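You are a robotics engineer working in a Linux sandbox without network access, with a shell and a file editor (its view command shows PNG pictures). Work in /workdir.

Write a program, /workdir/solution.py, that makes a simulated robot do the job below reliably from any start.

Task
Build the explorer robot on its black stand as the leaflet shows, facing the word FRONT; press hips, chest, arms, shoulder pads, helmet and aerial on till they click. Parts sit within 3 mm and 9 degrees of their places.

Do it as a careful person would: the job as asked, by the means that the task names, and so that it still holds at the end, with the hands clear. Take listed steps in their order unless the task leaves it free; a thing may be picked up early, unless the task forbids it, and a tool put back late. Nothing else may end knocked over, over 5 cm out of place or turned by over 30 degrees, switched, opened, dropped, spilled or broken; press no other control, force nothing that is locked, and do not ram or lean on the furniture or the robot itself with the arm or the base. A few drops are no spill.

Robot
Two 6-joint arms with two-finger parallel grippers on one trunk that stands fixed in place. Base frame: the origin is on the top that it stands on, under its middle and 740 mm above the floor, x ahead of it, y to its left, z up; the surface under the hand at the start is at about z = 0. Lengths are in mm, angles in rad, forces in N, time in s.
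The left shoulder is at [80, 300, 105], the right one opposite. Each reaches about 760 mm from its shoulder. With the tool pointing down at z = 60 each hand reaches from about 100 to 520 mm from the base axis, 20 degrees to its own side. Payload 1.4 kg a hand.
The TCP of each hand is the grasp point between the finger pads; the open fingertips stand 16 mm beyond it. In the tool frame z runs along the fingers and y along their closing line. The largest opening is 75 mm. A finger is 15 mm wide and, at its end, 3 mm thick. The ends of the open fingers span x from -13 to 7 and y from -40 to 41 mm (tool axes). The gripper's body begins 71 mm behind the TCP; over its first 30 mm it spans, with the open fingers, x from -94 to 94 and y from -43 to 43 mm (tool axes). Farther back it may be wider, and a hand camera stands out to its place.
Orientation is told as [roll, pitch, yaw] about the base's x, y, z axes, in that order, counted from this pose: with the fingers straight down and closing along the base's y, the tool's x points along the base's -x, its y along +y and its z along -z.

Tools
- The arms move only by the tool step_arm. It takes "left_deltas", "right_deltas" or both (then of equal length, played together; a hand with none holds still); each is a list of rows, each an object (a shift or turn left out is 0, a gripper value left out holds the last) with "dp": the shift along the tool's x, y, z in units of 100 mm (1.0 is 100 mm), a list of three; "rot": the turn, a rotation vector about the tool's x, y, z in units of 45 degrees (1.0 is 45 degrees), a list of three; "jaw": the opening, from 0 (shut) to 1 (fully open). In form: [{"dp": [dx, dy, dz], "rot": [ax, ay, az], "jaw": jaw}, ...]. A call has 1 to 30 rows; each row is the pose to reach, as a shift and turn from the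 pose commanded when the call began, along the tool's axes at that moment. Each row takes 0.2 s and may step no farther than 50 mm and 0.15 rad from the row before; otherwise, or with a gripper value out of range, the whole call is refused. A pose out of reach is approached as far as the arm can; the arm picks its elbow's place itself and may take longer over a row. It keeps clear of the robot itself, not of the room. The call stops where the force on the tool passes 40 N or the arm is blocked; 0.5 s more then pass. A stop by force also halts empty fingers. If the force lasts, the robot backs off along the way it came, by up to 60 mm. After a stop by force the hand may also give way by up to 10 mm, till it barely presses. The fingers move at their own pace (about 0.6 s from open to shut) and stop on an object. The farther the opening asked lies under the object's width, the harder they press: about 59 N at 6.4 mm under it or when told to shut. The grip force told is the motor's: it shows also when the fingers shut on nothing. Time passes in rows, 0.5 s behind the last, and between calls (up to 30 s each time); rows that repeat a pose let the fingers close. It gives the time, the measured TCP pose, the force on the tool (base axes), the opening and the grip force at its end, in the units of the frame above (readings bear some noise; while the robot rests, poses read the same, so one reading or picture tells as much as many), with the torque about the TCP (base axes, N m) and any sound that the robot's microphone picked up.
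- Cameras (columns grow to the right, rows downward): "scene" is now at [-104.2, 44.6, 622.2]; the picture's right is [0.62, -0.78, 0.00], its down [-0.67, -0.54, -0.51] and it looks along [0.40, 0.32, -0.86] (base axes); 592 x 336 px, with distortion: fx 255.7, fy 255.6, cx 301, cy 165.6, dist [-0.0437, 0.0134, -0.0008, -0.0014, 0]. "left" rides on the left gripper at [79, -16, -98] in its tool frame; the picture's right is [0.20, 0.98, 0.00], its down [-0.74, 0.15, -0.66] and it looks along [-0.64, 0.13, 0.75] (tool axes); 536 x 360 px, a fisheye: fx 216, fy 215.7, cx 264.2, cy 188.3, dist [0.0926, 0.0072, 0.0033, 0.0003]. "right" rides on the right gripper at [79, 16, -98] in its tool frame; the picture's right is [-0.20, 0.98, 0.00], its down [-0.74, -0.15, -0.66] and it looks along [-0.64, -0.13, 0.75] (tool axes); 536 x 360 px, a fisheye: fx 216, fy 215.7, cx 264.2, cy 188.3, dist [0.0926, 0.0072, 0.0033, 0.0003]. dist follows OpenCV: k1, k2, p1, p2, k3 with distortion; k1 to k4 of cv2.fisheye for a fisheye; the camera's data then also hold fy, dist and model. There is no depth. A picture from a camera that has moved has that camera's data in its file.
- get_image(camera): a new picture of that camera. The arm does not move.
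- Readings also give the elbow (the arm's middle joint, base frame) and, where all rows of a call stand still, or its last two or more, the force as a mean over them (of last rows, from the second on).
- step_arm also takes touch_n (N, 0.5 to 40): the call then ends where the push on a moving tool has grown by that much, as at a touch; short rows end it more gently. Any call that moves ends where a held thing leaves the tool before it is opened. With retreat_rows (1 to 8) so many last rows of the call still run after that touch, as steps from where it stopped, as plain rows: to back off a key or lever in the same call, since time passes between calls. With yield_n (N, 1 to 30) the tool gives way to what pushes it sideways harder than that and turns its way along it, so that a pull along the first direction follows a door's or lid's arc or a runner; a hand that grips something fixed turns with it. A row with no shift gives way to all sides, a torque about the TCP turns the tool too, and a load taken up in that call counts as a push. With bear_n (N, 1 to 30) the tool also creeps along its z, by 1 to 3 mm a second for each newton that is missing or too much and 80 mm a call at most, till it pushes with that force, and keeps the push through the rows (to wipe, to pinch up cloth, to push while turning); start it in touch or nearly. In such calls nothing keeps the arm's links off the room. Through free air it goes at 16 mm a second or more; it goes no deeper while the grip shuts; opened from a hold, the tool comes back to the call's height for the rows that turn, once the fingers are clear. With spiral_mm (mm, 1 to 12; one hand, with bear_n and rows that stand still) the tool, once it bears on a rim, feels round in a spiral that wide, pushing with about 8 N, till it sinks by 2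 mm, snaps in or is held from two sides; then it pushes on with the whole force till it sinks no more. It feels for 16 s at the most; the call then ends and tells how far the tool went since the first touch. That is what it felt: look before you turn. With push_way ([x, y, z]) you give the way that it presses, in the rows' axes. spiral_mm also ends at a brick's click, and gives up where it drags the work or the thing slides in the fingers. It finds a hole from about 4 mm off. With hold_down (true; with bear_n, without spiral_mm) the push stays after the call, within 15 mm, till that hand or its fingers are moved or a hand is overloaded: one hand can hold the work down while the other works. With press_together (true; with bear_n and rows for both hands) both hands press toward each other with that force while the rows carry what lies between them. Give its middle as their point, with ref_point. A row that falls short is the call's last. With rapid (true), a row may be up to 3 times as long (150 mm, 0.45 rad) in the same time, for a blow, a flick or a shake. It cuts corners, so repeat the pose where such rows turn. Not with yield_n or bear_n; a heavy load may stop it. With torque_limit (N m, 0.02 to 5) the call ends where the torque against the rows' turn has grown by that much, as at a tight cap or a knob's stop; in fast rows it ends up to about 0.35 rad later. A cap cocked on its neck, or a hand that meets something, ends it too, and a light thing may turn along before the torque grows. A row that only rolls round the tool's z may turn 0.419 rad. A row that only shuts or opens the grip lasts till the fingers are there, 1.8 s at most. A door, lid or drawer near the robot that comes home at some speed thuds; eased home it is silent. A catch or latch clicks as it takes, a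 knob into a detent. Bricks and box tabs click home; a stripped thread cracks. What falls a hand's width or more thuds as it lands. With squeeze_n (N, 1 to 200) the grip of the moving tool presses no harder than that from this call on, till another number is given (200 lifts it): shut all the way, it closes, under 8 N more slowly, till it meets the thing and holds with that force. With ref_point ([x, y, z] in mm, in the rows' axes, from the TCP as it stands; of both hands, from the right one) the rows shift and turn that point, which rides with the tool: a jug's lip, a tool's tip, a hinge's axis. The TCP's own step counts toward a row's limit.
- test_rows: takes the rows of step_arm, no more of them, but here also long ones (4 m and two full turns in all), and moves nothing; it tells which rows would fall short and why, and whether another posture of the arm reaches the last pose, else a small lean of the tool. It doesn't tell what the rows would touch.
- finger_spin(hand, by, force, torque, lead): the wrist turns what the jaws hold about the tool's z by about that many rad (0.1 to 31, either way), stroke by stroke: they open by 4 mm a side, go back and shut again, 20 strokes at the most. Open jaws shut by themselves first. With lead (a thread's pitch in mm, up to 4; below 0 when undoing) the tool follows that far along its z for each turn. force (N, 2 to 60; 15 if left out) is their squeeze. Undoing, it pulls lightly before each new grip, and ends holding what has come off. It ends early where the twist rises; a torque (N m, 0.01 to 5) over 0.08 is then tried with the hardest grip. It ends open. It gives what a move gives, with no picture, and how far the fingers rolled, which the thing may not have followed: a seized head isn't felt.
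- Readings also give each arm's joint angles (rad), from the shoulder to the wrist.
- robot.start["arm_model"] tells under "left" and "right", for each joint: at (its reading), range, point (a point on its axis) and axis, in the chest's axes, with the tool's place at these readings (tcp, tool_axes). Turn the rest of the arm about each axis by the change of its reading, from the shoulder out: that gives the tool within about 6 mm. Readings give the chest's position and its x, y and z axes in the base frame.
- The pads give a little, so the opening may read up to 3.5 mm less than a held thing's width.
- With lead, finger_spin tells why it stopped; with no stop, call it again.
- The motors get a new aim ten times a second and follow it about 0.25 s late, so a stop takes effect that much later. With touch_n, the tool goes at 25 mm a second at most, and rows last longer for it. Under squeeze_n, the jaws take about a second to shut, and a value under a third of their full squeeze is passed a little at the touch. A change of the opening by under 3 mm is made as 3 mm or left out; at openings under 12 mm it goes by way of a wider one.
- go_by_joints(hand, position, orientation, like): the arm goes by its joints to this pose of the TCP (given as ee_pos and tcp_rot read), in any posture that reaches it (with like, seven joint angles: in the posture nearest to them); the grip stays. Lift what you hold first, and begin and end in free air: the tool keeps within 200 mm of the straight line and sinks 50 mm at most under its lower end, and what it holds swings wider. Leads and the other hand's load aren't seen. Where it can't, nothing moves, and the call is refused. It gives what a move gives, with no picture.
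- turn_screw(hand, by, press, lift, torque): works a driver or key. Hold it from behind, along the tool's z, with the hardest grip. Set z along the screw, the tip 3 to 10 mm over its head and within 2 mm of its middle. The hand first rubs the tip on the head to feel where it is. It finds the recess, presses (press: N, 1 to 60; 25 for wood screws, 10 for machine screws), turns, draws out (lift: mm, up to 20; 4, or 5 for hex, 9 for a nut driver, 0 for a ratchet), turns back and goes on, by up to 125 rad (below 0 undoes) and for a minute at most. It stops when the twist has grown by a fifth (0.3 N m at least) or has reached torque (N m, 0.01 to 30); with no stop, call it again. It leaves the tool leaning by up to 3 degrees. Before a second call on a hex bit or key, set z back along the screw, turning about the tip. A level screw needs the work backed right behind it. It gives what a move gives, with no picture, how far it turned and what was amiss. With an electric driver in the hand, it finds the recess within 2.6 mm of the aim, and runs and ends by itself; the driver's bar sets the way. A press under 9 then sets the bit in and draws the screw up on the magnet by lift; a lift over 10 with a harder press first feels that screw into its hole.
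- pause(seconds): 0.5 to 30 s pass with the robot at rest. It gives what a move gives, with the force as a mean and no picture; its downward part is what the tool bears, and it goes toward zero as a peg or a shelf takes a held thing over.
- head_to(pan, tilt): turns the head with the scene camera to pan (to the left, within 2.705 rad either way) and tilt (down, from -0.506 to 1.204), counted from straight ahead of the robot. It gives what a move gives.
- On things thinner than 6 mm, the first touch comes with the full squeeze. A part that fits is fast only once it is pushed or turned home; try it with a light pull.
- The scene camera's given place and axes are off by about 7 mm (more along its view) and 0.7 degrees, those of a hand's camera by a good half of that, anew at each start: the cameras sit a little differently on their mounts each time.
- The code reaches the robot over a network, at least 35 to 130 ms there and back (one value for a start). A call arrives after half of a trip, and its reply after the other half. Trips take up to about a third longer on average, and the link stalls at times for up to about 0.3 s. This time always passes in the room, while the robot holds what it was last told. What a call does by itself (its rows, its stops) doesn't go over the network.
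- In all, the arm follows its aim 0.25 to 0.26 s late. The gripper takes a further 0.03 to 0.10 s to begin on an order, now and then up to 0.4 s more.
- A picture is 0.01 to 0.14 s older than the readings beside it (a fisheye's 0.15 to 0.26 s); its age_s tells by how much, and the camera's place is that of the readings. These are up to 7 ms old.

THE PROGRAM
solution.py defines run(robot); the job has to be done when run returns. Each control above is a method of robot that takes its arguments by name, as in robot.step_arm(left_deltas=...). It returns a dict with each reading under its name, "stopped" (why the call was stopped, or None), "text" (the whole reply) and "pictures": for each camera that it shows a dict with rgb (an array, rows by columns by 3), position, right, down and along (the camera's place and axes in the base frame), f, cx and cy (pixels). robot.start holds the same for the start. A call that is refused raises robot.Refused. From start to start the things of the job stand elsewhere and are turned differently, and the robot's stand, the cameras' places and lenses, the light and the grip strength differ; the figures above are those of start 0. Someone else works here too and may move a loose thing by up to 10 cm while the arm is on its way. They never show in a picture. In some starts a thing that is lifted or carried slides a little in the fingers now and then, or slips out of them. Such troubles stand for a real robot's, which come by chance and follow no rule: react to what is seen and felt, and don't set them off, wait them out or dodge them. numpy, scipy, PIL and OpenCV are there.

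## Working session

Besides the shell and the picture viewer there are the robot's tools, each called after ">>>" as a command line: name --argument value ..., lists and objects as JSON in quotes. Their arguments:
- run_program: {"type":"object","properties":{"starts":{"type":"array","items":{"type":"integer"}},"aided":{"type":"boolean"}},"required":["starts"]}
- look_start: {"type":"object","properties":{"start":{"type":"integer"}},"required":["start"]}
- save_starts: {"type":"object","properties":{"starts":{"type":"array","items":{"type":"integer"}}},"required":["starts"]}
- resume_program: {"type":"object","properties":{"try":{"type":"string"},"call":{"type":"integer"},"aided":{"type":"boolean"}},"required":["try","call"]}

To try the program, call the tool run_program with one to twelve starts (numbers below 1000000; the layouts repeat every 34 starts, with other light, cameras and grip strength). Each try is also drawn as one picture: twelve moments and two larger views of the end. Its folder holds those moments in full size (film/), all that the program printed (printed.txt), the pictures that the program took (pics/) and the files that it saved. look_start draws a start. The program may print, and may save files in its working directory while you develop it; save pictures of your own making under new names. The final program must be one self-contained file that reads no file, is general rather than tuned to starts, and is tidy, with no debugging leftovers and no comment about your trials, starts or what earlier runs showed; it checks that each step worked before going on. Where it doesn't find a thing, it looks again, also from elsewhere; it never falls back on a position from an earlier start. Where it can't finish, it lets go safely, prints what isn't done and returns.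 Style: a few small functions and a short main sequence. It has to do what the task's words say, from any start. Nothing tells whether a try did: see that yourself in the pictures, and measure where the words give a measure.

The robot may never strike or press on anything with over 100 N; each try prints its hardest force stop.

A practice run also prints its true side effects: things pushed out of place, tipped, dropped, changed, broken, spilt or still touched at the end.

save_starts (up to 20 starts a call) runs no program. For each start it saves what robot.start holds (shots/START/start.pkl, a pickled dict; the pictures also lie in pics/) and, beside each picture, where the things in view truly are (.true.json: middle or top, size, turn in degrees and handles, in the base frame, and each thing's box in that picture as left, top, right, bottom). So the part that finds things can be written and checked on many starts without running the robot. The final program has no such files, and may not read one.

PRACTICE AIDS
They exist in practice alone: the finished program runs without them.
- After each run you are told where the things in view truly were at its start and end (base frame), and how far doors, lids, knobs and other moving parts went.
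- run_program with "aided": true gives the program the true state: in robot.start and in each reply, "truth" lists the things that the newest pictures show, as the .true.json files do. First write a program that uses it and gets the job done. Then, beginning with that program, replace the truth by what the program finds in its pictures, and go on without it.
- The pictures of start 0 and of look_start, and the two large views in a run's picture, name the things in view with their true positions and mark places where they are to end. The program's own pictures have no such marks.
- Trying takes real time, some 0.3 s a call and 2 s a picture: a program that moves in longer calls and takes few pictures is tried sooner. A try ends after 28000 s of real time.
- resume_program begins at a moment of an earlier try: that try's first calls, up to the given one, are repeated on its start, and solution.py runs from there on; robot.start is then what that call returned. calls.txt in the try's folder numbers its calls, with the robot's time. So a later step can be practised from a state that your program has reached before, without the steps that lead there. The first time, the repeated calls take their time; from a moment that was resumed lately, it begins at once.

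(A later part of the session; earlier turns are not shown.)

```bash
cd /workdir && cat job.py devrun.py
```

```text
from planner import *

class Handler(Planner):
    """Picking parts up, putting them down, and bringing them within easy reach."""
    nudged = False

    def measure(self, thing, span=6):
        """Fits a thing that stands about where it is thought to, or has tipped over there, in a new picture; tells if it is there."""
        pic, was = self.look(), thing.pose
        others = self.near(thing, [pic])
        views = [View(pic, others)]
        quality = settle_any_way(thing, views, others, span)
        if quality < .16 and self.on_table(thing):
            twin, better = match([thing.kind], thing.middle, views, others, 12, True)
            note("  other rest", quality, better, twin and twin.pose[2, :3])
            if better > max(1.6 * quality, .12):
                thing.pose, quality = twin.pose, better
        note("  seen", thing.kind.name, quality, difference(thing.pose, was) * [1, 1, 1, 57, 57, 57])
        if thing.kind in (FLAG, LANTERN) and thing.upright:
            self.fit_rod(thing, pic, others)
        if thing.kind.round:
            thing.pose = thing.pose @ pose(rz(rotvec(inv(thing.pose) @ was)[2]))
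        thing.pose = thing.pose if quality > .025 else was
        return quality > .025

    def fit_rod(self, thing, pic, others):
        """A rod that stands has its foot in a hole of the rack or in a fist; the picture then tells how it leans."""
        holes = [self.seat().at()[:3, 3]]
        for rack in self.all(RACK):
            holes += list(apply(refine(rack.shape, rack.pose, [pic], np.diag([.3, .3, 1e4, 1e7, 1e7, 1e3]))[0], RACK_HOLES))
        for hole in holes:
            if np.linalg.norm(hole - thing.pose[:3, 3]) < 9:
                T = search(thing.shape, pose(thing.pose[:3, :3], hole), [pic], np.eye(6)[3:5], (.08, .08), others, hole)
                T, share, _ = refine(thing.shape, T, [pic], np.diag([5, 5, 20, 300, 300, 3]), others)
                note("  rod", share, difference(T, thing.pose) * [1, 1, 1, 57, 57, 57], T[:3, 3] - hole, T[:3, 2])
                thing.pose = T

    def approach(self, thing, planner):
        """Brings the open hand before a thing and measures it from there, till the plan holds for where it truly is."""
        for _ in range(3):
            plan, was = planner(), thing.pose
            if not plan:
                raise Trouble(f"there is no way to grip the {thing.kind.name}")
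            note("  plan", plan.cost, "w", plan.width, "lean", np.degrees(np.arctan2(-plan.before[2, 0], -plan.before[2, 2])))
            self.doing = [was @ plan.first]
            self.travel(plan.before, plan.opening)
            if not self.measure(thing) or self.stale:
                raise Trouble(f"the {thing.kind.name} or a part near it is not where it was")
            if np.abs(difference(thing.pose, was) / [5, 5, 5, .15, .15, .15]).max() < 1:
                return plan
        raise Trouble(f"the {thing.kind.name} cannot be measured")

    def grip(self, thing, planner):
        arm, plan = self.arm, self.approach(thing, planner)
        self.doing = [thing.pose @ plan.first, plan.goal @ plan.last]
        arm.reach(self.doing[0])
        if thing.kind is FLAG:
            arm.jaw(plan.width - 7, 5)
        arm.jaw(plan.width - 7)
        if not arm.holds() or abs(arm.width + 1 - plan.width) > 3.5:
            raise Trouble(f"the grip on the {thing.kind.name} is wrong")
        pic = self.look()
        was, y = thing.pose, unit(pic.tool[:3, 1] * [1, 1, 0])
        info, ahead = thing.freedom.copy(), np.cross(y, Z)
        info[:3, :3] += 8 * np.outer(ahead, ahead)
        thing.pose = pose(p=y * ((pic.tool - was @ plan.first)[:3, 3] @ y)) @ was
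        others = self.near(thing, [pic])
        if thing.kind is FLAG:
            face(thing, [View(pic, others)], 48)
        thing.pose, share, _ = refine(thing.shape, thing.pose, [pic], info, others)
        self.held, self.in_hand = thing, inv(pic.tool) @ thing.pose @ plan.first @ inv(plan.last)
        note("  gripped", arm.width - plan.width, "share", share, "in hand", difference(self.in_hand, inv(plan.last)) * [1, 1, 1, 57, 57, 57])
        return plan

    def lift(self):
        self.arm.rise(45 if self.held.pose[2, 3] > 2 and self.held.upright else 25)

    def fit_held(self, pic, free=True):
        """Measures anew where the held part lies in the hand; while it hangs free, it may have slid down or swung between the fingers."""
        shape, T = self.held.shape, pic.tool @ self.in_hand
        self.held.pose, others, hinge = T, self.near(self.held, [pic]), pic.tool[:3, 1]
        grip, ray = inv(self.in_hand)[:3, 3], unit(pic.tool[:3, 3] - pic.pose[:3, 3])
        firm = np.diag([1, 1, 1, 1e5, 1e5, 1e5])
        firm[:3, :3] += (1.5 if free else 200) * np.outer(ray, ray)
        loose = firm.copy()
        loose[:3, :3] += 200 * np.outer(ray, ray)
        loose[3:, 3:] -= (1e5 - 50) * np.outer(hinge, hinge)
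        U, share, count = refine(shape, T, [pic], firm, others, grip)
        if free:
            V = search(shape, T, [pic], np.array([np.r_[np.cross(ray, hinge), 0 * Z], np.r_[0 * Z, hinge]]), (10, .25), others, pic.tool[:3, 3], 12)
            V, better, edges = refine(shape, V, [pic], loose, others, grip)
            if better > 1.45 * share and edges > 50:
                note("  SLID", share, better, count, edges, difference(V, T) * [1, 1, 1, 57, 57, 57])
                U, share = V, better
        self.held.pose, self.in_hand = U, inv(pic.tool) @ U
        pic.blockers = pic.blockers + [(shape, U)]
        if share < .08 and count > 50 and free:
            raise Trouble(f"the {self.held.kind.name} has shifted in the hand")
        note("  H", share, count)

    def let_go(self, T, opening):
        arm, thing = self.arm, self.held
        thing.pose, self.held = T, None
        arm.send([arm.aim] * 2, opening)
        self.draw_back(thing)

    def draw_back(self, *touched):
        arm = self.arm
        for need in (1.4, 0, -2):
            out = way_out(arm, arm.tool(), arm.width, self.obstacles(*touched * (need < 1)), need)
            if out is not None:
                return arm.slide(out)
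        arm.follow(np.linspace(arm.q, way_clear(arm, self.obstacles()), 6)[1:])

    def put_down(self, goal, opening, rest):
        self.arm.slide(lifted(goal, -1.5) @ inv(self.in_hand), 4)
        self.let_go(rest, opening)

    def move(self, thing, goal, rest):
        plan = self.grip(thing, lambda: self.plan_move(thing, goal))
        self.lift()
        self.travel(lifted(goal, 18) @ inv(self.in_hand))
        self.fit_held(self.look())
        self.put_down(goal, plan.ending, rest)
        if not self.measure(thing):
            raise Trouble(f"the {thing.kind.name} does not stand where it was put")

    def set_aside(self):
        """Puts the held part down wherever that is easiest."""
        thing, G = self.held, inv(self.in_hand)
        places = self.places(thing) or self.places(Thing(thing.kind, pose(rx(1))))
        places = np.reshape([T @ S for T in places for S in thing.kind.spins], (-1, 4, 4))
        costs = comfort(self.arm, places @ G)
        places = [places[k] for k in np.argsort(costs)[:60] if costs[k] < np.inf]
        for spot, lean in itertools.product(self.spots(thing), (30, 45, 15, 60)):
            T = pose(tool(self.bearing(np.array(spot))[0], lean), spot) @ self.in_hand
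            places.append(lifted(T, -apply(T, thing.shape.points)[:, 2].min()))
        for place in places:
            access = self.access(thing, place, G, self.arm.width)
            if access and self.way(lifted(place, 18) @ G):
                self.travel(lifted(place, 18) @ G)
                return self.put_down(place, access[1], place)
        raise Trouble(f"there is no place for the {thing.kind.name}")

    def inspect(self, thing):
        """Finds a thing anew from near by; gives it as it now is."""
        kind, was = thing.kind, set(self.things) - {thing}
        self.take_stock(self.look_at(thing.middle), True, [thing])
        found = [t for t in self.all(kind) if t not in was]
        if not found:
            raise Trouble(f"the {kind.name} is not where it was")
        return found[0]

    def drag(self, thing):
        """Draws a thing nearer by a pinch, and finds it again."""
        arm, thing = self.arm, self.inspect(thing)
        plan = self.pinch(thing, 25)
        if not plan:
            raise Trouble(f"the {thing.kind.name} is out of reach")
        first, last = self.doing = thing.pose @ plan.first, thing.pose @ plan.last
        self.travel(plan.before, plan.opening)
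        self.look()
        if self.stale:
            raise Trouble(f"the {thing.kind.name} or a part near it is not where it was")
        arm.creep(first)
        note("  crept", apply(arm.tool(), FINGERTIP) - apply(first, FINGERTIP))
        if plan.sink:
            shoulder = arm.q[1] + plan.sink / self.radius(thing)
            arm.inch(lambda: (shoulder - arm.q[1]) * np.eye(6)[1])
            note("  sunk", apply(arm.tool(), FINGERTIP) - apply(first, FINGERTIP), arm.q[1] - shoulder)
            self.look()
        arm.jaw(0, 5)
        note("  pinch", thing.kind.name, plan.cost, "tilt", first[2, 1], "tip z", apply(first, FINGERTIP)[2], plan.opening - 20, arm.width, "by", np.linalg.norm((last - first)[:3, 3]),
             "miss", apply(arm.tool(), FINGERTIP) - apply(first, FINGERTIP))
        if arm.width > 1.5:
            with suppress(Trouble):
                arm.jaw(0, 15)
                arm.follow([arm.q - [0, .015 + plan.sink / 1000, 0, 0, 0, 0]])
                arm.slide(lifted(last, 10))
                arm.slide(lifted(last, -plan.sink / 2))
            note("  carried", arm.width, arm.reply["left_gripper_force"], apply(arm.tool(), FINGERTIP) - apply(last, FINGERTIP))
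            thing.pose = arm.tool() @ inv(plan.first)
        else:
            arm.shunned.append(first)
        arm.jaw(plan.opening)
        self.draw_back(thing)
        self.inspect(thing)

    def hidden(self, T, place):
        """The share of a place and its surroundings that the fingers or things hide from the camera of the tool at T."""
        eye = (T @ LENS)[:3, 3]
        rays = place + np.vstack([0 * Z, 18 * np.eye(3), -18 * np.eye(3)]) - eye
        nearest = np.min([shape.cast(U, eye, unit(rays))[0] for shape, U in [(gripper(OPEN), T), *self.obstacles()[:-1]]], 0)
        return np.mean(nearest < np.linalg.norm(place - eye) - 35)

    def look_at(self, place):
        """Two pictures of a place, from the left and from the right."""
        arm, (azimuth, radius), pics = self.arm, self.bearing(place), []
        for side in (-1, 1):
            poses = [arm.cal.trunk() @ about_base(azimuth + side * shift, max(min(radius, 660) - back, 130), place[2] + up, lean)
                     for shift, back, up, lean in self.dice.uniform((4, 0, 20, 0), (14, 130, 170, 45), (400, 4))]
            poses = [T for T in poses if margin(arm.joints(T)) > .1 and unit(apply(inv(T @ LENS), place))[2] > .85]
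            free = (T for T in sorted(poses, key=lambda T: self.hidden(T, place) + np.linalg.norm((T @ LENS)[:3, 3] - place) / 1000)
                    if clearance(arm, arm.joints(T), OPEN, self.obstacles(), far=26) > 25)
            for T in itertools.islice(free, 4):
                if self.way(T, OPEN):
                    self.travel(T, OPEN)
                    pics.append(self.look())
                    break
        return pics

    def nudge(self, start, end, goal):
        """Slides the leaflet's end back with the shut fingers. It is done only once, so that the leaflet stays near its place."""
        self.travel(start, 0)
        self.look()
        self.nudged, self.all(LEAFLET)[0].pose = True, goal
        self.arm.slide(end, 5)
        self.arm.slide(start)
        self.survey([], LEAFLET)

    def fetch(self, thing, limit=120, depth=0):
        """One move that helps to get a thing to a handy place: its own, or that of a thing in the way. Tells if there was one."""
        plan = self.way_to(thing)
        push = not (plan or self.nudged) and self.plan_nudge(thing)
        if push:
            self.nudge(*push)
            return True
        blocker = None if plan or depth > 2 else self.blocker(thing)
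        if blocker and self.fetch(blocker, depth=depth + 1):
            return True
        plan = plan or self.way_to(thing, 25)
        if isinstance(plan, Plan):
            plan = self.plan_regrasp(thing, limit) or not thing.upright and limit > 100 and self.pinch(thing, 25)
        if isinstance(plan, Pinch):
            self.drag(thing)
        elif plan:
            self.move(thing, plan.goal, plan.rest)
        return bool(plan)

    def look_ahead(self):
        """Once the legs are on, fetches the far parts before the growing figure stands in the arm's way."""
        step = len(self.built)
        for kind, *_ in STEPS[step + 1:] if step > 5 else ():
            for _ in range(8):
                far = [t for t in self.loose() if t.kind is kind and self.radius(t) > 470 and (
                    self.turn_of(t) > 9 and (step > 8 or self.way_to(t, 10)) or not self.imagined(step + 1, t, True).way_to(t, 10))]
                if not (far and self.fetch(far[0])):
                    break

# Where a part is set down to find its peg or hole, try by try: ahead of and beside the measured place.
LANDINGS = [(0, 0), (0, 0), (2.5, 0), (0, -1.3), (0, 1.3), (-3, 0), (5, 0), (3, -1.4), (3, 1.4), (0, -2.7), (0, 2.7), (-3, -1.4), (-3, 1.4), (-6, 0)]

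class Job(Handler):
    """Mounting the parts, step by step."""
    mended = given_up = 0  # pops that have been seen to, and clicks that would not come

    def level(self, seat):
        """Where the held part's mouth is, from its place on the figure."""
        return apply(inv(seat.at()) @ self.arm.tool() @ self.in_hand, seat.kind.mouth) - seat.kind.mouth

    def sight(self, seat, free=True):
        """Measures the held part and the part that takes it in one picture; where little of that shows, the whole figure."""
        pic, parts, place = self.look(), [seat.support], seat.support.pose
        self.fit_held(pic, free)
        T, share, count = locate(seat.support.shape, place, pic, seat.at()[:3, 3], self.near(seat.support, [pic]))
        if share < .12 or count < (40 if share > .28 else 80):
            note("  WHOLE", share, count, difference(T, place)[[0, 1, 2, 5]] * [1, 1, 1, 57])
            parts = self.all(STAND) + self.built
            figure = Shape(*[(paint, apply(inv(place) @ t.pose, np.array(points))) for t in parts for paint, points in t.shape.solids])
            T, share, count = locate(figure, place, pic, seat.at()[:3, 3])
        if share < .08:
            raise Trouble("the figure is not where it was")
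        for part in parts:
            part.pose = moved(part.pose, difference(T, place) @ LEVEL.T @ LEVEL, place[:3, 3])
        self.arm.fix = lifted(self.arm.fix, place[2, 3] - T[2, 3])
        note("  S", share, count, difference(T, place)[[0, 1, 2, 5]] * [1, 1, 1, 57], "at", self.level(seat) - [0, 0, seat.entry],
< truncated lines 277-297 >
...he held part to its peg or hole and gets it started there."""
        self.lift()
        G = inv(self.in_hand)
        self.travel(seat.at(seat.entry + self.headroom(seat, G)) @ seat.kind.lean @ G)
        self.sight(seat)
        for ahead, aside in LANDINGS:
            if self.engage(seat, ahead, aside):
                return
            self.arm.rise(seat.entry + 8 - self.level(seat)[2], 4)
        raise Trouble(f"the {seat.kind.name} does not find its place")

    def unclicked(self, steps):
        """How many joints of so many steps are not heard to be home."""
        return max(0, sum(step[-1] for step in STEPS[:steps]) - self.arm.snaps + self.arm.pops)

    def press(self, point, steps):
        """Presses down on a point of the tool, harder and harder, till the joints of so many steps have clicked or one pops.

        A push on a shoulder aims between the legs, also while it eases, so as not to lever the hips off."""
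        arm, stand, pops = self.arm, self.all(STAND)[0].pose, self.arm.pops
        aside = apply(inv(stand) @ arm.tool(), point)[0]
        base, way = arm.aim.copy(), .1 * arm.outward() - .4 * np.sign(aside) * (abs(aside) > 20) * stand[:3, 0] - Z
        for force in (12, 19, 24, 28, 32, 37, 42, 45):
            arm.push(base, point, force * way)
            if not self.unclicked(steps) or arm.pops > pops:
                break
        note("  press", force, np.array(arm.reply["left_wrist_force"]), arm.snaps, arm.pops)
        arm.push(base, point, .3 * force * way)
        arm.send([base] * 2)

    def poke(self, thing):
        """Presses a pad home with the fingertips, or an arm with one on either side of its peg; a gripped arm would lever the hips off."""
        arm, corner, gap = self.arm, np.array([FINGER[0][2], 0, FINGER[0][0]]), 0 if thing.kind is PAD else 10
        top = thing.pose @ pose(p=thing.shape.high * Z)
        poses = np.array([top @ pose(tool(heading, lean)) @ pose(p=-corner) for heading in (0, 90, 180, 270) for lean in range(12, 49, 4)])
        costs = comfort(arm, poses) + comfort(arm, lifted(poses, 25)) + 8 * np.abs(poses[:, :3, 1] @ top[:3, 0])
        costs += [np.inf if clearance(arm, arm.joints(lifted(T, 15)), gap + 6, self.obstacles()) < 1 else 0 for T in poses]
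        if costs.min() == np.inf:
            raise Trouble(f"there is no way to press the {thing.kind.name}")
        T = poses[costs.argmin()]
        self.travel(lifted(T, 27), gap + 6)
        self.look()
        arm.slide(lifted(T, 5), 5)
        short = lambda: top[:3, 3] - apply(arm.tool(), corner)
        arm.steer(corner, np.linspace(0, short() + 4 * Z, 4)[1:])
        note("  poke", costs.min(), T[2, 2], apply(inv(top) @ arm.tool(), corner))
        arm.jaw(gap)
        arm.steer(corner, np.linspace(0, short() - Z, 4)[1:])
        note("  poke", apply(inv(top) @ arm.tool(), corner))
        if np.linalg.norm(short()) > 5:
            raise Trouble(f"the fingertips miss the {thing.kind.name}")
        self.press(corner, len(self.built))
        arm.slide(lifted(T, 27))

    def reseat(self, thing):
        """Lifts a part of the figure a little, so that a joint that has popped can catch again, and presses it down."""
        arm, place = self.arm, thing.pose
        try:
            plan = self.grip(thing, lambda: self.choose(thing, thing.pose, lambda G, width: np.hypot(*G[:2, 3]) < 13 and (0, 0), 50))
        finally:
            thing.pose = place
        T = arm.tool()
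        for height in (6, 1):
            arm.slide(lifted(T, height), 2)
        self.press(apply(self.in_hand, thing.kind.mouth), len(self.built))
        self.let_go(place, plan.width + 8)

    def secure(self):
        """Sees to the clicks that are still due: after a pop it reseats the trunk, else it presses the last part again."""
        pressed = [thing for thing, step in zip(self.built, STEPS) if step[-1]]
        for attempt in range(5):
            if self.unclicked(len(self.built)) <= self.given_up:
                break
            pops = self.arm.pops
            if pops > self.mended:
                self.reseat([thing for thing in pressed if thing.kind in (HIPS, CHEST, HELMET)][-1])
                self.mended = pops
            elif pressed[-1].kind in (LEFT_ARM, RIGHT_ARM) or pressed[-1].kind is PAD and attempt % 2 == 0:
                self.poke(pressed[-1])
            else:
                self.reseat(pressed[-1])
        self.given_up, self.mended = self.unclicked(len(self.built)), self.arm.pops

    def mount(self, thing, seat):
        arm, started = self.arm, seat.height_of(thing) is not None
        plan = self.grip(thing, lambda: self.plan_mount(thing, seat))
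        if thing.kind is FLAG:
            ways = ((way, self.release(thing, way, inv(self.in_hand), plan.width)) for way in seat.turned(6))
            seat, plan = next(((way, plan._replace(ending=release[1])) for way, release in ways if release), (seat, plan))
            note("  turn", np.degrees(seat.yaw), plan.ending)
        if not started:
            self.thread(seat)
        top = min(self.level(seat)[2], seat.entry - 7)
        for height in np.linspace(top, plan.ending, int(abs(top - plan.ending) / 40) + 2)[1:]:
            arm.slide(pose(p=-.8 * arm.outward()) @ seat.at(height) @ inv(self.in_hand), 6)
            note("  down", self.level(seat), np.array(arm.reply["left_wrist_force"]), "rot", rotvec(inv(seat.at()) @ self.arm.tool() @ self.in_hand) * 57)
        if seat.click and thing.kind not in (LEFT_ARM, RIGHT_ARM):
            self.press(apply(self.in_hand, thing.kind.mouth), len(self.built) + 1)
        self.let_go(seat.at(), plan.width + 8)
        self.check(thing, seat)

    def check(self, thing, seat):
        """Looks whether a part sits in its place; if so, the step is done."""
        pic = self.look()
        others = self.near(thing, [pic])
        T = search(thing.shape, seat.at(), [pic], np.eye(6)[[2]], [12], others, steps=12)
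        T, share, _ = refine(thing.shape, T, [pic], np.diag([3, 3, .1, 1e4, 1e4, 30]), others)
        off = difference(T, seat.at())
        note("  mounted", share, off * [1, 1, 1, 57, 57, 57])
        low = off[2] < 2.5 + 2 * (seat.click + self.unclicked(len(self.built)))
        thing.pose = seat.at(0 if low else off[2]) @ pose(rz(off[5] * (not thing.kind.round)))
        if share < .08 or not low:
            raise Trouble(f"the {thing.kind.name} is not home")
        if thing.kind is not FLAG or self.faces_right(thing, pic):
            self.built.append(thing)

    def faces_right(self, flag, pic):
        """Measures from three sides which way the flag's cloth points."""
        pics = [pic] + self.look_at(apply(flag.pose, CLOTH.middle * Z))
        others = self.near(flag, pics)
        face(flag, [View(pic, others) for pic in pics], 180)
        flag.pose = refine(flag.shape, flag.pose, pics, np.diag([3, 3, 3, 1e4, 1e4, 30]), others)[0]
        note("  faces", len(pics), np.degrees(difference(flag.pose, self.all(STAND)[0].pose)[5]))
        return abs(difference(flag.pose, self.all(STAND)[0].pose)[5]) < np.radians(5.5)

    def build(self):
        """Mounts the next part, fetching it first if it cannot be mounted from where it is."""
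        self.look_ahead()
        for limit in (12, 16, 16, 20, 30, 30, 30, 30):
            seat = self.seat()
            parts = [t for t in self.loose() if t.kind is seat.kind]
            started = [t for t in parts if seat.height_of(t) is not None]
            options = [(self.plan_mount(t, seat, 30), t) for t in started or parts]
            if not options:
                raise Trouble(f"no {seat.kind.name} is to be seen")
            plan, thing = min(options, key=lambda o: o[0].cost if o[0] else 99 - o[1].upright)
            if plan and (started or plan.cost < limit or not self.fetch(thing, 2 * plan.cost)):
                self.mount(thing, seat)
            if thing in self.built:
                return
            if not plan and (started or not self.fetch(thing)):
                break
        raise Trouble(f"the {seat.kind.name} cannot be brought to its place")

    def free_hand(self):
        """Puts down what the hand holds, and takes the hand away from things."""
        arm, thing = self.arm, self.held
        if arm.balked:
            home = ik(about_base(*SURVEY[0])) - arm.q
            arm.follow([arm.q + home * min(1, 90 / (np.abs(home) @ SWEEP))])
        if thing in self.built:
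            return self.let_go(thing.pose, arm.width + 9)
        if thing and arm.holds():
            thing.pose = arm.tool() @ self.in_hand
            if self.seat().height_of(thing) is None:
                if clearance(arm, arm.q, arm.width, self.obstacles(), (thing.shape, self.in_hand), 16) < 15:
                    arm.rise(20)
                return self.set_aside()
            return self.let_go(thing.pose, arm.width + 9)
        if thing:
            self.things.remove(thing)
            self.held = None
        if clearance(arm, arm.q, arm.width, self.obstacles(), far=16) < 15:
            arm.jaw(max(arm.opening, arm.width + 12))
            self.draw_back(*self.loose())

    def recover(self, doubt):
        """Frees the hand and looks at everything again, the place of the next part too; in doubt, that part is sought anew."""
        self.free_hand()
        if not self.all(STAND):
            self.survey([])
        if not self.all(STAND):
            raise Trouble("the stand is not to be seen")
        seat = self.seat()
        self.survey(self.look_at(apply(seat.at(seat.entry / 2), seat.kind.shape.middle)), doubt and seat.kind)
        for thing in self.all(seat.kind):
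            if thing not in self.built and thing.kind is not FLAG and (seat.height_of(thing) or 9) < 2.5:
                thing.pose = seat.at()
                return self.built.append(thing)

    def complete(self, step):
        """Does one step of the leaflet, trying again after any trouble. Tells whether it is done."""
        self.arm.shunned = []
        for attempt in range(10):
            try:
                self.doing = []
                if attempt or self.stale or self.missing():
                    self.recover(attempt % 3 == 2)
                if len(self.built) == step:
                    self.build()
                self.secure()
                return True
            except Exception as trouble:
                print(f"step {step + 1}: {trouble}")
                note(*[] if isinstance(trouble, Trouble) else [__import__("traceback").format_exc()])
                self.arm.shunned += self.doing
        return len(self.built) > step

    def leave(self):
        """Lets go, takes the hand well clear, and tells what is not done."""
        room = lambda T: clearance(self.arm, self.arm.joints(T), OPEN, self.obstacles(), far=70)
        for T in sorted((self.arm.cal.trunk() @ about_base(*place) for place in SURVEY), key=room, reverse=True)[:4]:
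            with suppress(Trouble):
                self.free_hand()
                self.travel(T, OPEN)
                break
        undone = [step[0].name for step in STEPS[len(self.built):]]
        if undone:
            print("not mounted:", ", ".join(undone))
        elif self.unclicked(len(STEPS)):
            print("not done: a joint has not been heard to click home")
        else:
            print("the explorer robot is built")

def run(robot):
    job = Job(robot)
    job.first_survey()
    for step in range(len(STEPS)):
        if not job.complete(step):
            break
    job.leave()
import sys, os, json, pickle, time, traceback
sys.path.insert(0,'/workdir')
from job import *
np.set_printoptions(precision=2,suppress=True,linewidth=200)
KINDS={'purple boot':BOOT,'white shin':SHIN,'grey thigh':THIGH,'black waist':WAIST,'blue air tank':TANK,'grey backpack':BACKPACK,'flag':FLAG,'yellow lantern':LANTERN,
 'white hip block':HIPS,'purple chest':CHEST,'orange shoulder pad':PAD,'white helmet':HELMET,'orange aerial':AERIAL,'figure stand':STAND}
LEAF=LEAFLET
def from_truth(n):
    out=[]
    for t in json.load(open(f'/workdir/runs/007_start{n}/truth.json')):
        k=KINDS.get(t['name'])
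        if t['name']=='white arm': k=LEFT_ARM if t['centre'][0]<330 else RIGHT_ARM
        yaw=t['yaw']
        if k is None and t['name']!='leaflet': continue
        if t['name']=='leaflet': k=LEAF; yaw=t['yaw']
        R=rz(np.radians(yaw)); T=pose(R,np.array(t['centre'])-R@k.shape.middle); T[2,3]=t['foot_top_z'][0]
        out.append(Thing(k,T))
        if k is LANTERN: out.append(Thing(RACK,pose(R,[*(np.array(t['centre'])+R@[0,32,0])[:2],0])))
    return out
class Logger:
    def __init__(s,robot): s.r=robot; s.Refused=robot.Refused; s.start=robot.start; s.log=[]
    def __getattr__(s,name):
        f=getattr(s.r,name)
        def g(**kw):
            r=f(**kw); s.log.append((name,kw,{k:v for k,v in r.items() if k!='pictures'})); return r
        return g
ALL={k.name:k for k in list(globals().values()) if isinstance(k,Kind)}
class Pk(pickle.Pickler):
    def persistent_id(s,o):
        if isinstance(o,Kind): return ('k',o.name)
        if isinstance(o,Shape):
            for k in ALL.values():
                if k.shape is o: return ('s',k.name)
        if isinstance(o,Logger): return ('r',0)
class Un(pickle.Unpickler):
    def persistent_load(s,i): return s.robot if i[0]=='r' else ALL[i[1]] if i[0]=='k' else ALL[i[1]].shape
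SHOTS=[]; CUR={}; T0=time.time()
_look=Arm.look
def logged(self):
    job=CUR['job']; p=_look(self); c=copy.copy(p); c.rgb=p.rgb.astype(np.uint8); c.tints=None
    SHOTS.append((c,[(t.kind.name,t.pose.copy()) for t in job.things],job.held and job.held.kind.name,job.in_hand,len(job.arm.robot.log))); return p
Arm.look=logged
def save_state(job,step):
    Pk(open(f'state{step}.pkl','wb')).dump(job); print('%d %s (call %d) wall %d cpu %d'%(step,STEPS[step][0].name,len(job.arm.robot.log)+CUR.get('base',0),time.time()-T0,time.process_time()))
def resume(robot,run,step,base):
    start=os.getcwd().split('_')[-1]
    u=Un(open(f'/workdir/runs/{run:03d}_{start}/state{step}.pkl','rb')); u.robot=Logger(robot); job=CUR['job']=u.load(); CUR['base']=base; return job
def setup(robot):
    job=CUR['job']=Job(Logger(robot))
    job.first_survey()
    return job
def gauge(job,truth):
    t=next(t for t in truth if t['name']=='figure stand'); R=rz(np.radians(t['yaw'])); T=pose(R,np.array(t['centre'])-R@STAND.shape.middle); T[2,3]=0
    return T@inv(job.all(STAND)[0].pose)
def drive(robot,first=0,last=20,res=None):
    go(resume(robot,*res) if res else setup(robot),first,last)
def go(job,first,last):
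    try:
        for step in range(first,last):
            save_state(job,step)
            if not job.complete(step): break
        if last==20: job.leave()
    except Exception: traceback.print_exc(file=sys.stdout)
    finish(job); print(' '*1500)
def finish(job):
    pickle.dump((SHOTS,job.arm.robot.log),open('log.pkl','wb'))
```

```bash
cd /workdir && cat planner.py
```

```text
from bench import *

HOUSING = np.vstack([WRIST.dots[::3], WRIST.points, gripper(20).points[-8:]])
Plan = namedtuple("Plan", "cost first last width opening before ending goal rest")
Pinch = namedtuple("Pinch", "cost first last opening before sink")

def cheapest_chain(costs, tilts):
    """Costs are by pose (the start, the end, then any places on the table) and grasp. Gives the cost of the best way
    from start to end, and its pairs of pose and grasp. If there are places, it leads over one to three of them.

    Places come in groups of tilts: a thing that is let go at any of them drops back into the first."""
    to_go, layers, ways = costs[1], [], []
    for _ in range(3 if len(costs) > 2 else 1):
        if len(costs) > 2:
            leaving = np.repeat(costs[2::tilts] + to_go, tilts, 0)
            arriving = costs[2:] + leaving.min(1)[:, None] + 10 + 4 * (np.arange(len(leaving)) % tilts > 0)[:, None]
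            layers.insert(0, (arriving.argmin(0), leaving.argmin(1)))
            to_go = arriving.min(0)
        k = (costs[0] + to_go).argmin()
        total, way = costs[0, k] + to_go[k], [(0, k)]
        for place_of, grasp_from in layers:
            n = place_of[k]
            way += [(n + 2, k), (n - n % tilts + 2, grasp_from[n])]
            k = grasp_from[n]
        ways.append((total, way + [(1, k)]))
    return min(ways)

def pinch_quality(poses, skin, halves):
    """For tool poses: how unsure a pinch is, and the middle and width of the skin that it catches within half its opening.

    It is sure where the fingers touch the part well inside their edges, right opposite each other, and nowhere while open."""
    (tip, back, front, *_), R = FINGER[0], np.float32(poses[:, :3, :3].transpose(2, 0, 1))
    x, y, z = R @ np.float32(skin.T) - (R * np.float32(poses[:, :3, 3])).sum(-1, keepdims=True)
    depth = np.minimum(np.minimum(tip - z, front - x), (x - back + .95 * (tip - z)) / 1.38)
    caught = (depth > 0) & (z > -25) & (np.abs(y) < halves[:, None])
    low, high = np.where(caught, y, OPEN).min(1), np.where(caught, y, -OPEN).max(1)
    sides = [caught & (np.abs(y - end[:, None]) < 1.8) for end in (low, high)]
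    shallow = sum(np.maximum(0, 8 - (depth * side).max(1)) for side in sides)
    skew = np.hypot(*[np.subtract(*[(v * side).sum(1) / (side.sum(1) + .01) for side in sides]) for v in (x, z)]) / (np.abs(high - low) + 5)
    outside = np.maximum(y - high[:, None], low[:, None] - y)
    grazed = (np.minimum(depth + 3, 16 + .2 * (tip - z) - outside) * (outside > 7)).max(1).clip(0, 6)
    sound = (caught.sum(1) > 10) & (np.maximum(high, -low) < halves - 2)
    return np.where(sound, 1.3 * shallow + 8 * skew + 1.5 * grazed, 30), (low + high) / 2, high - low

def pinch_poses(skin, azimuth, radius, dice, count=100000):
    """Tool poses, turned every way that keeps the hand off the table, whose fingertips reach just past a point of a part's skin."""
    slant, steepest = np.interp(radius, (500, 750), (100, 40)), np.interp(radius, (500, 750), (20, -45))
    poses, angles = np.tile(np.eye(4), (count, 1, 1)), dice.uniform((azimuth - slant, -78, -115), (azimuth + slant, steepest, 115), (count, 3))
    poses[:, :3, :3] = Rot.from_euler("ZYZ", angles, degrees=True).as_matrix() @ DOWN
    poses[:, :3, 3] = dice.choice(skin, count) - poses[:, :3, :3] @ (FINGERTIP - 7 * Z)
    return poses[(poses[:, 2, :3] @ HOUSING[::4].T).min(1) + poses[:, 2, 3] > 2]

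def within_reach(arm, poses):
    """The tool poses, drawn back as far as the arm's reach asks."""
    back = np.zeros_like(poses)
    back[:, :2, 3] = -unit(poses[:, :2, 2])
    for step in (24, 12, 6, 3, 1.5, .75, .4):
        beyond = margin(ik(inv(arm.cal.trunk()) @ (poses + (step - .4) * back)) - arm.cal.x[:6]) < .065
        poses = poses + beyond[:, None, None] * step * back
    return poses

class Planner(Bench):
    """Chooses grasps, and places on the table where a part can be gripped anew."""
    known_pinches = {}

    def access(self, thing, at, G, width):
        """How the open hand gets at a thing that stands at a pose: cost, opening and the pose that it comes from."""
        others, T = self.obstacles(thing), at @ G
        q = self.arm.joints(T)
        for extra, need, cost in ((26, 5, 0), (16, 3, 1), (10, 1.5, 4)):
            opening = min(width + extra, OPEN)
            if margin(q) > .04 and clearance(self.arm, q, opening, others, floor=need + 1.5, far=need + .1) > need:
                before = way_out(self.arm, T, opening, others + [(thing.shape, at)], 1.4)
                if before is not None:
                    return cost, opening, before

    def release(self, thing, seat, G, width):
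        """How far above its seat a part held thus has to be let go: cost and height."""
        others = self.obstacles(thing)
        free = lambda h: min(clearance(self.arm, self.arm.joints(seat.at(h) @ G), w, others, far=6) for w in (width, width + 8))
        poses = [seat.at() @ G, seat.at(seat.entry + 10) @ G, seat.at(seat.entry + 10) @ seat.kind.lean @ G]
        if comfort(self.arm, np.array(poses)).max() == np.inf or free(seat.entry) < 2:
            return None
        for height in range(0, 1 if seat.click else min(53, int(seat.entry) - 6), 4):
            gap = free(height)
            if gap > (4 if height > 8 else 1.5) and way_out(self.arm, seat.at(height) @ G, width + 8, others, 1.4) is not None:
                return height / 15 + (6 - gap) + (20 - self.headroom(seat, G)) / 3, height

    def headroom(self, seat, G):
        """How high the arm can hover over a peg or hole with a part held thus."""
        return next((h for h in (20, 15) if margin(self.arm.joints(seat.at(seat.entry + h) @ seat.kind.lean @ G)) > .05), 10)

    def choose(self, thing, end, finish, limit, places=(), tilts=1):
        """The first move of the best way that brings a thing to the pose end, where finish(G, width) has to agree to the grasp."""
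        holds, spins, poses = grasps(thing.kind), thing.kind.spins, [thing.pose, end, *places]
        plain = np.array([g.G for g in holds])
        costs = np.array([[comfort(self.arm, T @ S @ plain) for S in spins] for T in poses], np.float32)
        costs += [g.drawback / 2 for g in holds]
        costs[1] *= 2 if places else 1
        least, found = costs.min(1), {}
        while len(found) < 4000:
            total, way = cheapest_chain(least, tilts)
            way = [(n, costs[n, :, k].argmin(), k) for n, k in way]
            unchecked = [link for link in way[-1:] + way if link not in found]
            if total > limit:
                return None
            if not unchecked:
                (_, i, k), (n, j, _) = way[:2]
                return Plan(total, spins[i] @ plain[k], spins[j] @ plain[k], holds[k].width, *found[way[0]][1:], found[way[1]][1],
                            poses[n], poses[way[2][0] if places else n])
            n, i, k = link = unchecked[0]
            G, width = spins[i] @ plain[k], holds[k].width
            found[link] = holds[k].fits and (finish(G, width) if n == 1 else self.access(thing, poses[n], G, width))
            extra = (found[link][0] - (1 if places else .2)) * (2 if places and n == 1 else 1) if found[link] else np.inf
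            costs[link if holds[k].fits else (..., k)] += extra
            least[:, k] = costs[:, :, k].min(1)

    def plan_mount(self, thing, seat, limit=50):
        """A flag that cannot well be mounted the right way round is mounted as nearly so as can be."""
        plans = (self.choose(thing, way.at(way.entry), partial(self.release, thing, way), bound)
                 for bound in ((14, limit) if seat.kind is FLAG else (limit,)) for way in seat.turned(15) if self.nears(thing, way))
        return next(filter(None, plans), None)

    def nears(self, thing, seat):
        """Whether a flag that is in its fist would face better in this seat than it does now."""
        return not seat.yaw or seat.height_of(thing) is None or abs(seat.yaw) + .1 < abs(difference(thing.pose, self.seat().at())[5])

    def plan_move(self, thing, goal):
        return self.choose(thing, goal, lambda G, width: self.access(thing, goal, G, width), 50)

    def plan_regrasp(self, thing, limit=120):
        """The move to a place on the table from which the thing will be easier to mount."""
        later, places = self.imagined(self.turn_of(thing), thing), self.places(thing)
        tasks = [(thing, seat.at(seat.entry), partial(later.release, thing, seat), limit) for seat in later.seat().turned(45) if places]
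        plan = next(filter(None, (self.choose(*task, places) for task in tasks)), None)
        if plan or thing.upright or not places:
            return plan
        across = [unit(np.cross(Z, T[:3, 3] - BASE)) for T in places]
        return self.choose(*tasks[0], [U for T, axis in zip(places, across) for U in (T, thing.kind.tilted(T, axis), thing.kind.tilted(T, -axis))], 3)

    def spots(self, thing):
        """A few free places in front of the arm, the roomiest and handiest first."""
        trunk, found, spots = self.arm.cal.trunk(), [], []
        for radius, azimuth in itertools.product(range(170, 460, 35), range(-45, 44, 8)):
            p = apply(trunk, about_base(azimuth, radius, 0, 0)[:3, 3]) * [1, 1, 0]
            column = p + [[0, 0, z] for z in (5, 30, 60, 120, 160)]
            room = min(shape.gap(T, column).min() for shape, T in self.obstacles(thing)) - thing.shape.radius
            if room > 8:
                found.append((min(room, 90) / 15 - abs(radius - 270) / 60 - abs(azimuth) / 20, tuple(p)))
        for _, spot in sorted(found, reverse=True):
            if all(np.linalg.norm(np.subtract(spot, other)) > 60 for other in spots):
                spots.append(spot)
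        return spots[:4]

    def places(self, thing):
        """Poses in which the thing could be set down; one that stands is kept standing."""
        kind, spots = thing.kind, self.spots(thing)
        rests = [T for T, lean in kind.rests if (lean > .15 if T[2, 2] > .99 else lean > .11 and not thing.upright)][:2 if kind is FLAG else 8]
        return [pose(rz(yaw), spot) @ pose(p=-apply(T, kind.shape.middle) * [1, 1, 0]) @ T for spot in spots for T in rests
                for yaw in np.radians(np.arange(0, 360 / (kind.turns if T[2, 2] > .99 else 1), 20))]

    def imagined(self, steps, thing, alone=False):
        """The bench as it will be when so many steps are done; if alone, without loose parts but this thing."""
        twin = copy.copy(self)
        twin.things, twin.built = list(self.things), list(self.built)
        while len(twin.built) < steps:
            part = Thing(twin.seat().kind, twin.seat().at())
            used = [t for t in twin.loose() if t.kind is part.kind and t is not thing][:1]
            twin.things = [t for t in twin.things if t not in used] + [part]
            twin.built.append(part)
        twin.things = [t for t in twin.things if not alone or t is thing or t not in twin.loose()]
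        return twin

    def turn_of(self, thing):
        return next(k for k in range(len(self.built), len(STEPS)) if STEPS[k][0] is thing.kind)

    def radius(self, thing):
        return self.bearing(thing.middle)[1]

    def way_to(self, thing, limit=14):
        """A grasp that lifts the thing, or else a pinch that draws it nearer or out of a tight spot."""
        grasp = self.choose(thing, thing.pose, lambda G, width: (0, 0), limit)
        return grasp or (self.radius(thing) > 450 or limit > 14) and self.pinch(thing, limit)

    def strain(self, poses):
        """A cost for tool poses that stretch the arm, or bring the hand's housing near the table or the leaflet."""
        q = ik(inv(self.arm.cal.trunk()) @ poses) - self.arm.cal.x[:6]
        housing = np.swapaxes(poses[:, :3, :3] @ HOUSING.T + poses[:, :3, 3:], 1, 2)
        room = np.min([housing[..., 2] + 2] + [t.shape.gap(t.pose, housing) for t in self.all(LEAFLET)], (0, 2))
        costs = 3 * np.abs(q[:, 4] - np.pi / 2) + 10 * np.maximum(0, .65 - q[:, 2]) + np.maximum(0, 12 - room) / 5 + np.maximum(0, 6 - room)
        return np.where((margin(q) > .06) & (room > 2), costs, np.inf)

    def rate_pinches(self, thing, poses, halves):
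        """Centres pinches on what they catch. Gives their poses, widths and costs; a good one also works if it comes high, low or short."""
        arm, skin, azimuth = self.arm, apply(thing.pose, thing.kind.skin), self.bearing(thing.middle)[0]
        poses = within_reach(arm, poses)
        poses[:, :3, 3] += pinch_quality(poses, skin, halves)[1][:, None] * poses[:, :3, 1]
        poses = within_reach(arm, poses)
        quality, middle, widths = pinch_quality(poses, skin, halves)
        worst = np.max([pinch_quality(poses, skin + error, halves)[0] for error in (3 * Z, -3 * Z, rz(np.radians(azimuth)) @ X * 3)], 0)
        tilts = np.abs(poses[:, 2, 1])
        finger = poses[:, 2] @ [*FINGERTIP, 1] - (widths / 2 + 12) * tilts
        costs = (quality + worst) / 2 + (2 + widths / 10) * tilts + np.maximum(0, 9 - finger) / 2 + self.strain(poses)
        return poses, widths, np.where((np.abs(middle) < 2.5) & (finger > 4) & (widths < OPEN - 20) & (quality < 30), costs, np.inf)

    def pinches(self, thing):
        """Cost, tool pose, opening and sink of many pinches of a thing; each is bettered by small random changes."""
        dice = np.random.default_rng(0)
        poses = pinch_poses(apply(thing.pose, thing.kind.skin), *self.bearing(thing.middle), dice)
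        poses = poses[margin(ik(inv(self.arm.cal.trunk()) @ poses) - self.arm.cal.x[:6]) > 0][:2000]
        halves = dice.choice([12, 18, OPEN / 2], len(poses))
        poses, widths, costs = self.rate_pinches(thing, poses, halves)
        for count, spread in zip(np.geomspace(600, 150, 30).astype(int), np.linspace(1, .2, 30)):
            poses, widths, costs, halves = (values[np.argsort(costs)[:count]] for values in (poses, widths, costs, halves))
            changes = dice.normal(0, spread, (len(poses), 6)) * [3, 3, 3, .07, .07, .07]
            tried = self.rate_pinches(thing, np.reshape([moved(T, d, apply(T, FINGERTIP)) for T, d in zip(poses, changes)], (-1, 4, 4)), halves)
            better = tried[2] < costs
            poses[better], widths[better], costs[better] = (values[better] for values in tried)
        return [(cost, T, width + 20, 0) for cost, T, width in zip(costs, poses, widths)]

    def peg_pinches(self, helmet):
        """Pinches of a helmet's peg. The fingertips start above the crown and sink onto it, which sets their height."""
        azimuth, crown = self.bearing(helmet.middle)[0], apply(helmet.pose, 30 * Z)
        angles = list(itertools.product(azimuth + np.arange(-30, 31, 5), range(-74, -35), range(-48, 49, 3)))
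        poses = np.tile(np.eye(4), (len(angles), 1, 1))
        poses[:, :3, :3] = Rot.from_euler("ZYZ", angles, degrees=True).as_matrix() @ DOWN
        tilts = np.abs(poses[:, 2, 1])
        poses[:, :3, 3] = crown + 5 * unit(poses[:, :3, 2] * [1, 1, 0]) + np.outer(2.5 + 10.5 * tilts, Z) - poses[:, :3, :3] @ CORNER
        sinks = 6 + 5 * tilts
        costs = 4 + 10 * tilts + self.strain(poses - np.multiply.outer(.8 * sinks, pose(p=Z) - np.eye(4)))
        return [(cost, T, 16, sink) for cost, T, sink in zip(costs, poses, sinks) if cost < 25]

    def pinch(self, thing, limit):
        """The best free pinch; the plan's last pose is where the tool draws the thing to."""
        arm, far, key = self.arm, self.radius(thing) > 450, b"".join(t.pose.tobytes() for t in [thing, *self.all(LEAFLET)])
        if key not in self.known_pinches:
            self.known_pinches[key] = self.pinches(thing) + (self.peg_pinches(thing) if thing.kind is HELMET and thing.upright else [])
        free = lambda q, opening, others, need: margin(q) > .05 and clearance(arm, q, opening, others, far=need + .1, floor=need - 2) > need
        options = [(cost + arm.dislike(T[None])[0] / 2, T, *rest) for cost, T, *rest in self.known_pinches[key] if cost < limit]
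        for cost, T, opening, sink in sorted(options, key=lambda option: option[0])[:400]:
            if free(arm.joints(T), opening, self.obstacles(), 2):
                back = unit((T[:3, 0] * T[2, 2] ** 4 - T[:3, 2] + (BASE - thing.middle) / 600 * far) * [1, 1, 0])
                way = between(T, pose(p=(140 if far else 85) * back) @ T, 14.1)
                way = list(itertools.takewhile(lambda U: free(arm.joints(lifted(U, 5)), opening, self.obstacles(thing), 4), way))
                before = way_out(arm, T, opening, self.obstacles(), 2)
                if before is not None and len(way) > 4:
                    return Pinch(cost, inv(thing.pose) @ T, inv(thing.pose) @ way[-2], opening, before, sink)

    def blocker(self, thing):
        """The nearest loose part that keeps the hand from a thing."""
        plan = self.imagined(len(self.built), thing, True).way_to(thing, 25)
        poses = [thing.pose @ plan.first, thing.pose @ plan.last, plan.before] if plan else []
        blockers = [t for t in self.loose() if t is not thing
                    and any(clearance(self.arm, self.arm.joints(T), plan.opening, [(t.shape, t.pose)], floor=20) < 6 for T in poses)]
        return min(blockers, key=self.radius, default=None)

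    def plan_nudge(self, thing):
        """If only the leaflet keeps the hand from a thing: the tool poses that slide its end back by 4 cm, and where it then stands."""
        arm, alone = self.arm, self.imagined(len(self.built), thing, True)
        for leaflet in self.all(LEAFLET):
            if leaflet.shape.gap(leaflet.pose, thing.middle) > 150 or alone.way_to(thing):
                return None
            side = np.sign(apply(inv(leaflet.pose), thing.middle)[0])
            goal = spun(leaflet.pose, side * .14, apply(leaflet.pose, -side * 90 * X))
            alone.things[alone.things.index(leaflet)] = Thing(LEAFLET, goal)
            for x, z, slant, lean in itertools.product((190, 160, 130), (25, 50, 80), (-15, -30, 0), (40, 25, 10)) if alone.way_to(thing) else ():
                spot = np.array([side * x, .53 * z - 96, z])
                R = tool(self.bearing(apply(goal, spot))[0] + slant, lean)
                before = lambda board, gap: pose(R, apply(board, spot - gap * Y) - R @ FINGERTIP)
                if all(margin(q := arm.joints(before(board, 20))) > .1 and clearance(arm, q, 1, self.obstacles(leaflet) + [(leaflet.shape, board)]) > 6
                       for board in (leaflet.pose, goal)):
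                    return before(leaflet.pose, 20), before(goal, 0), goal
```

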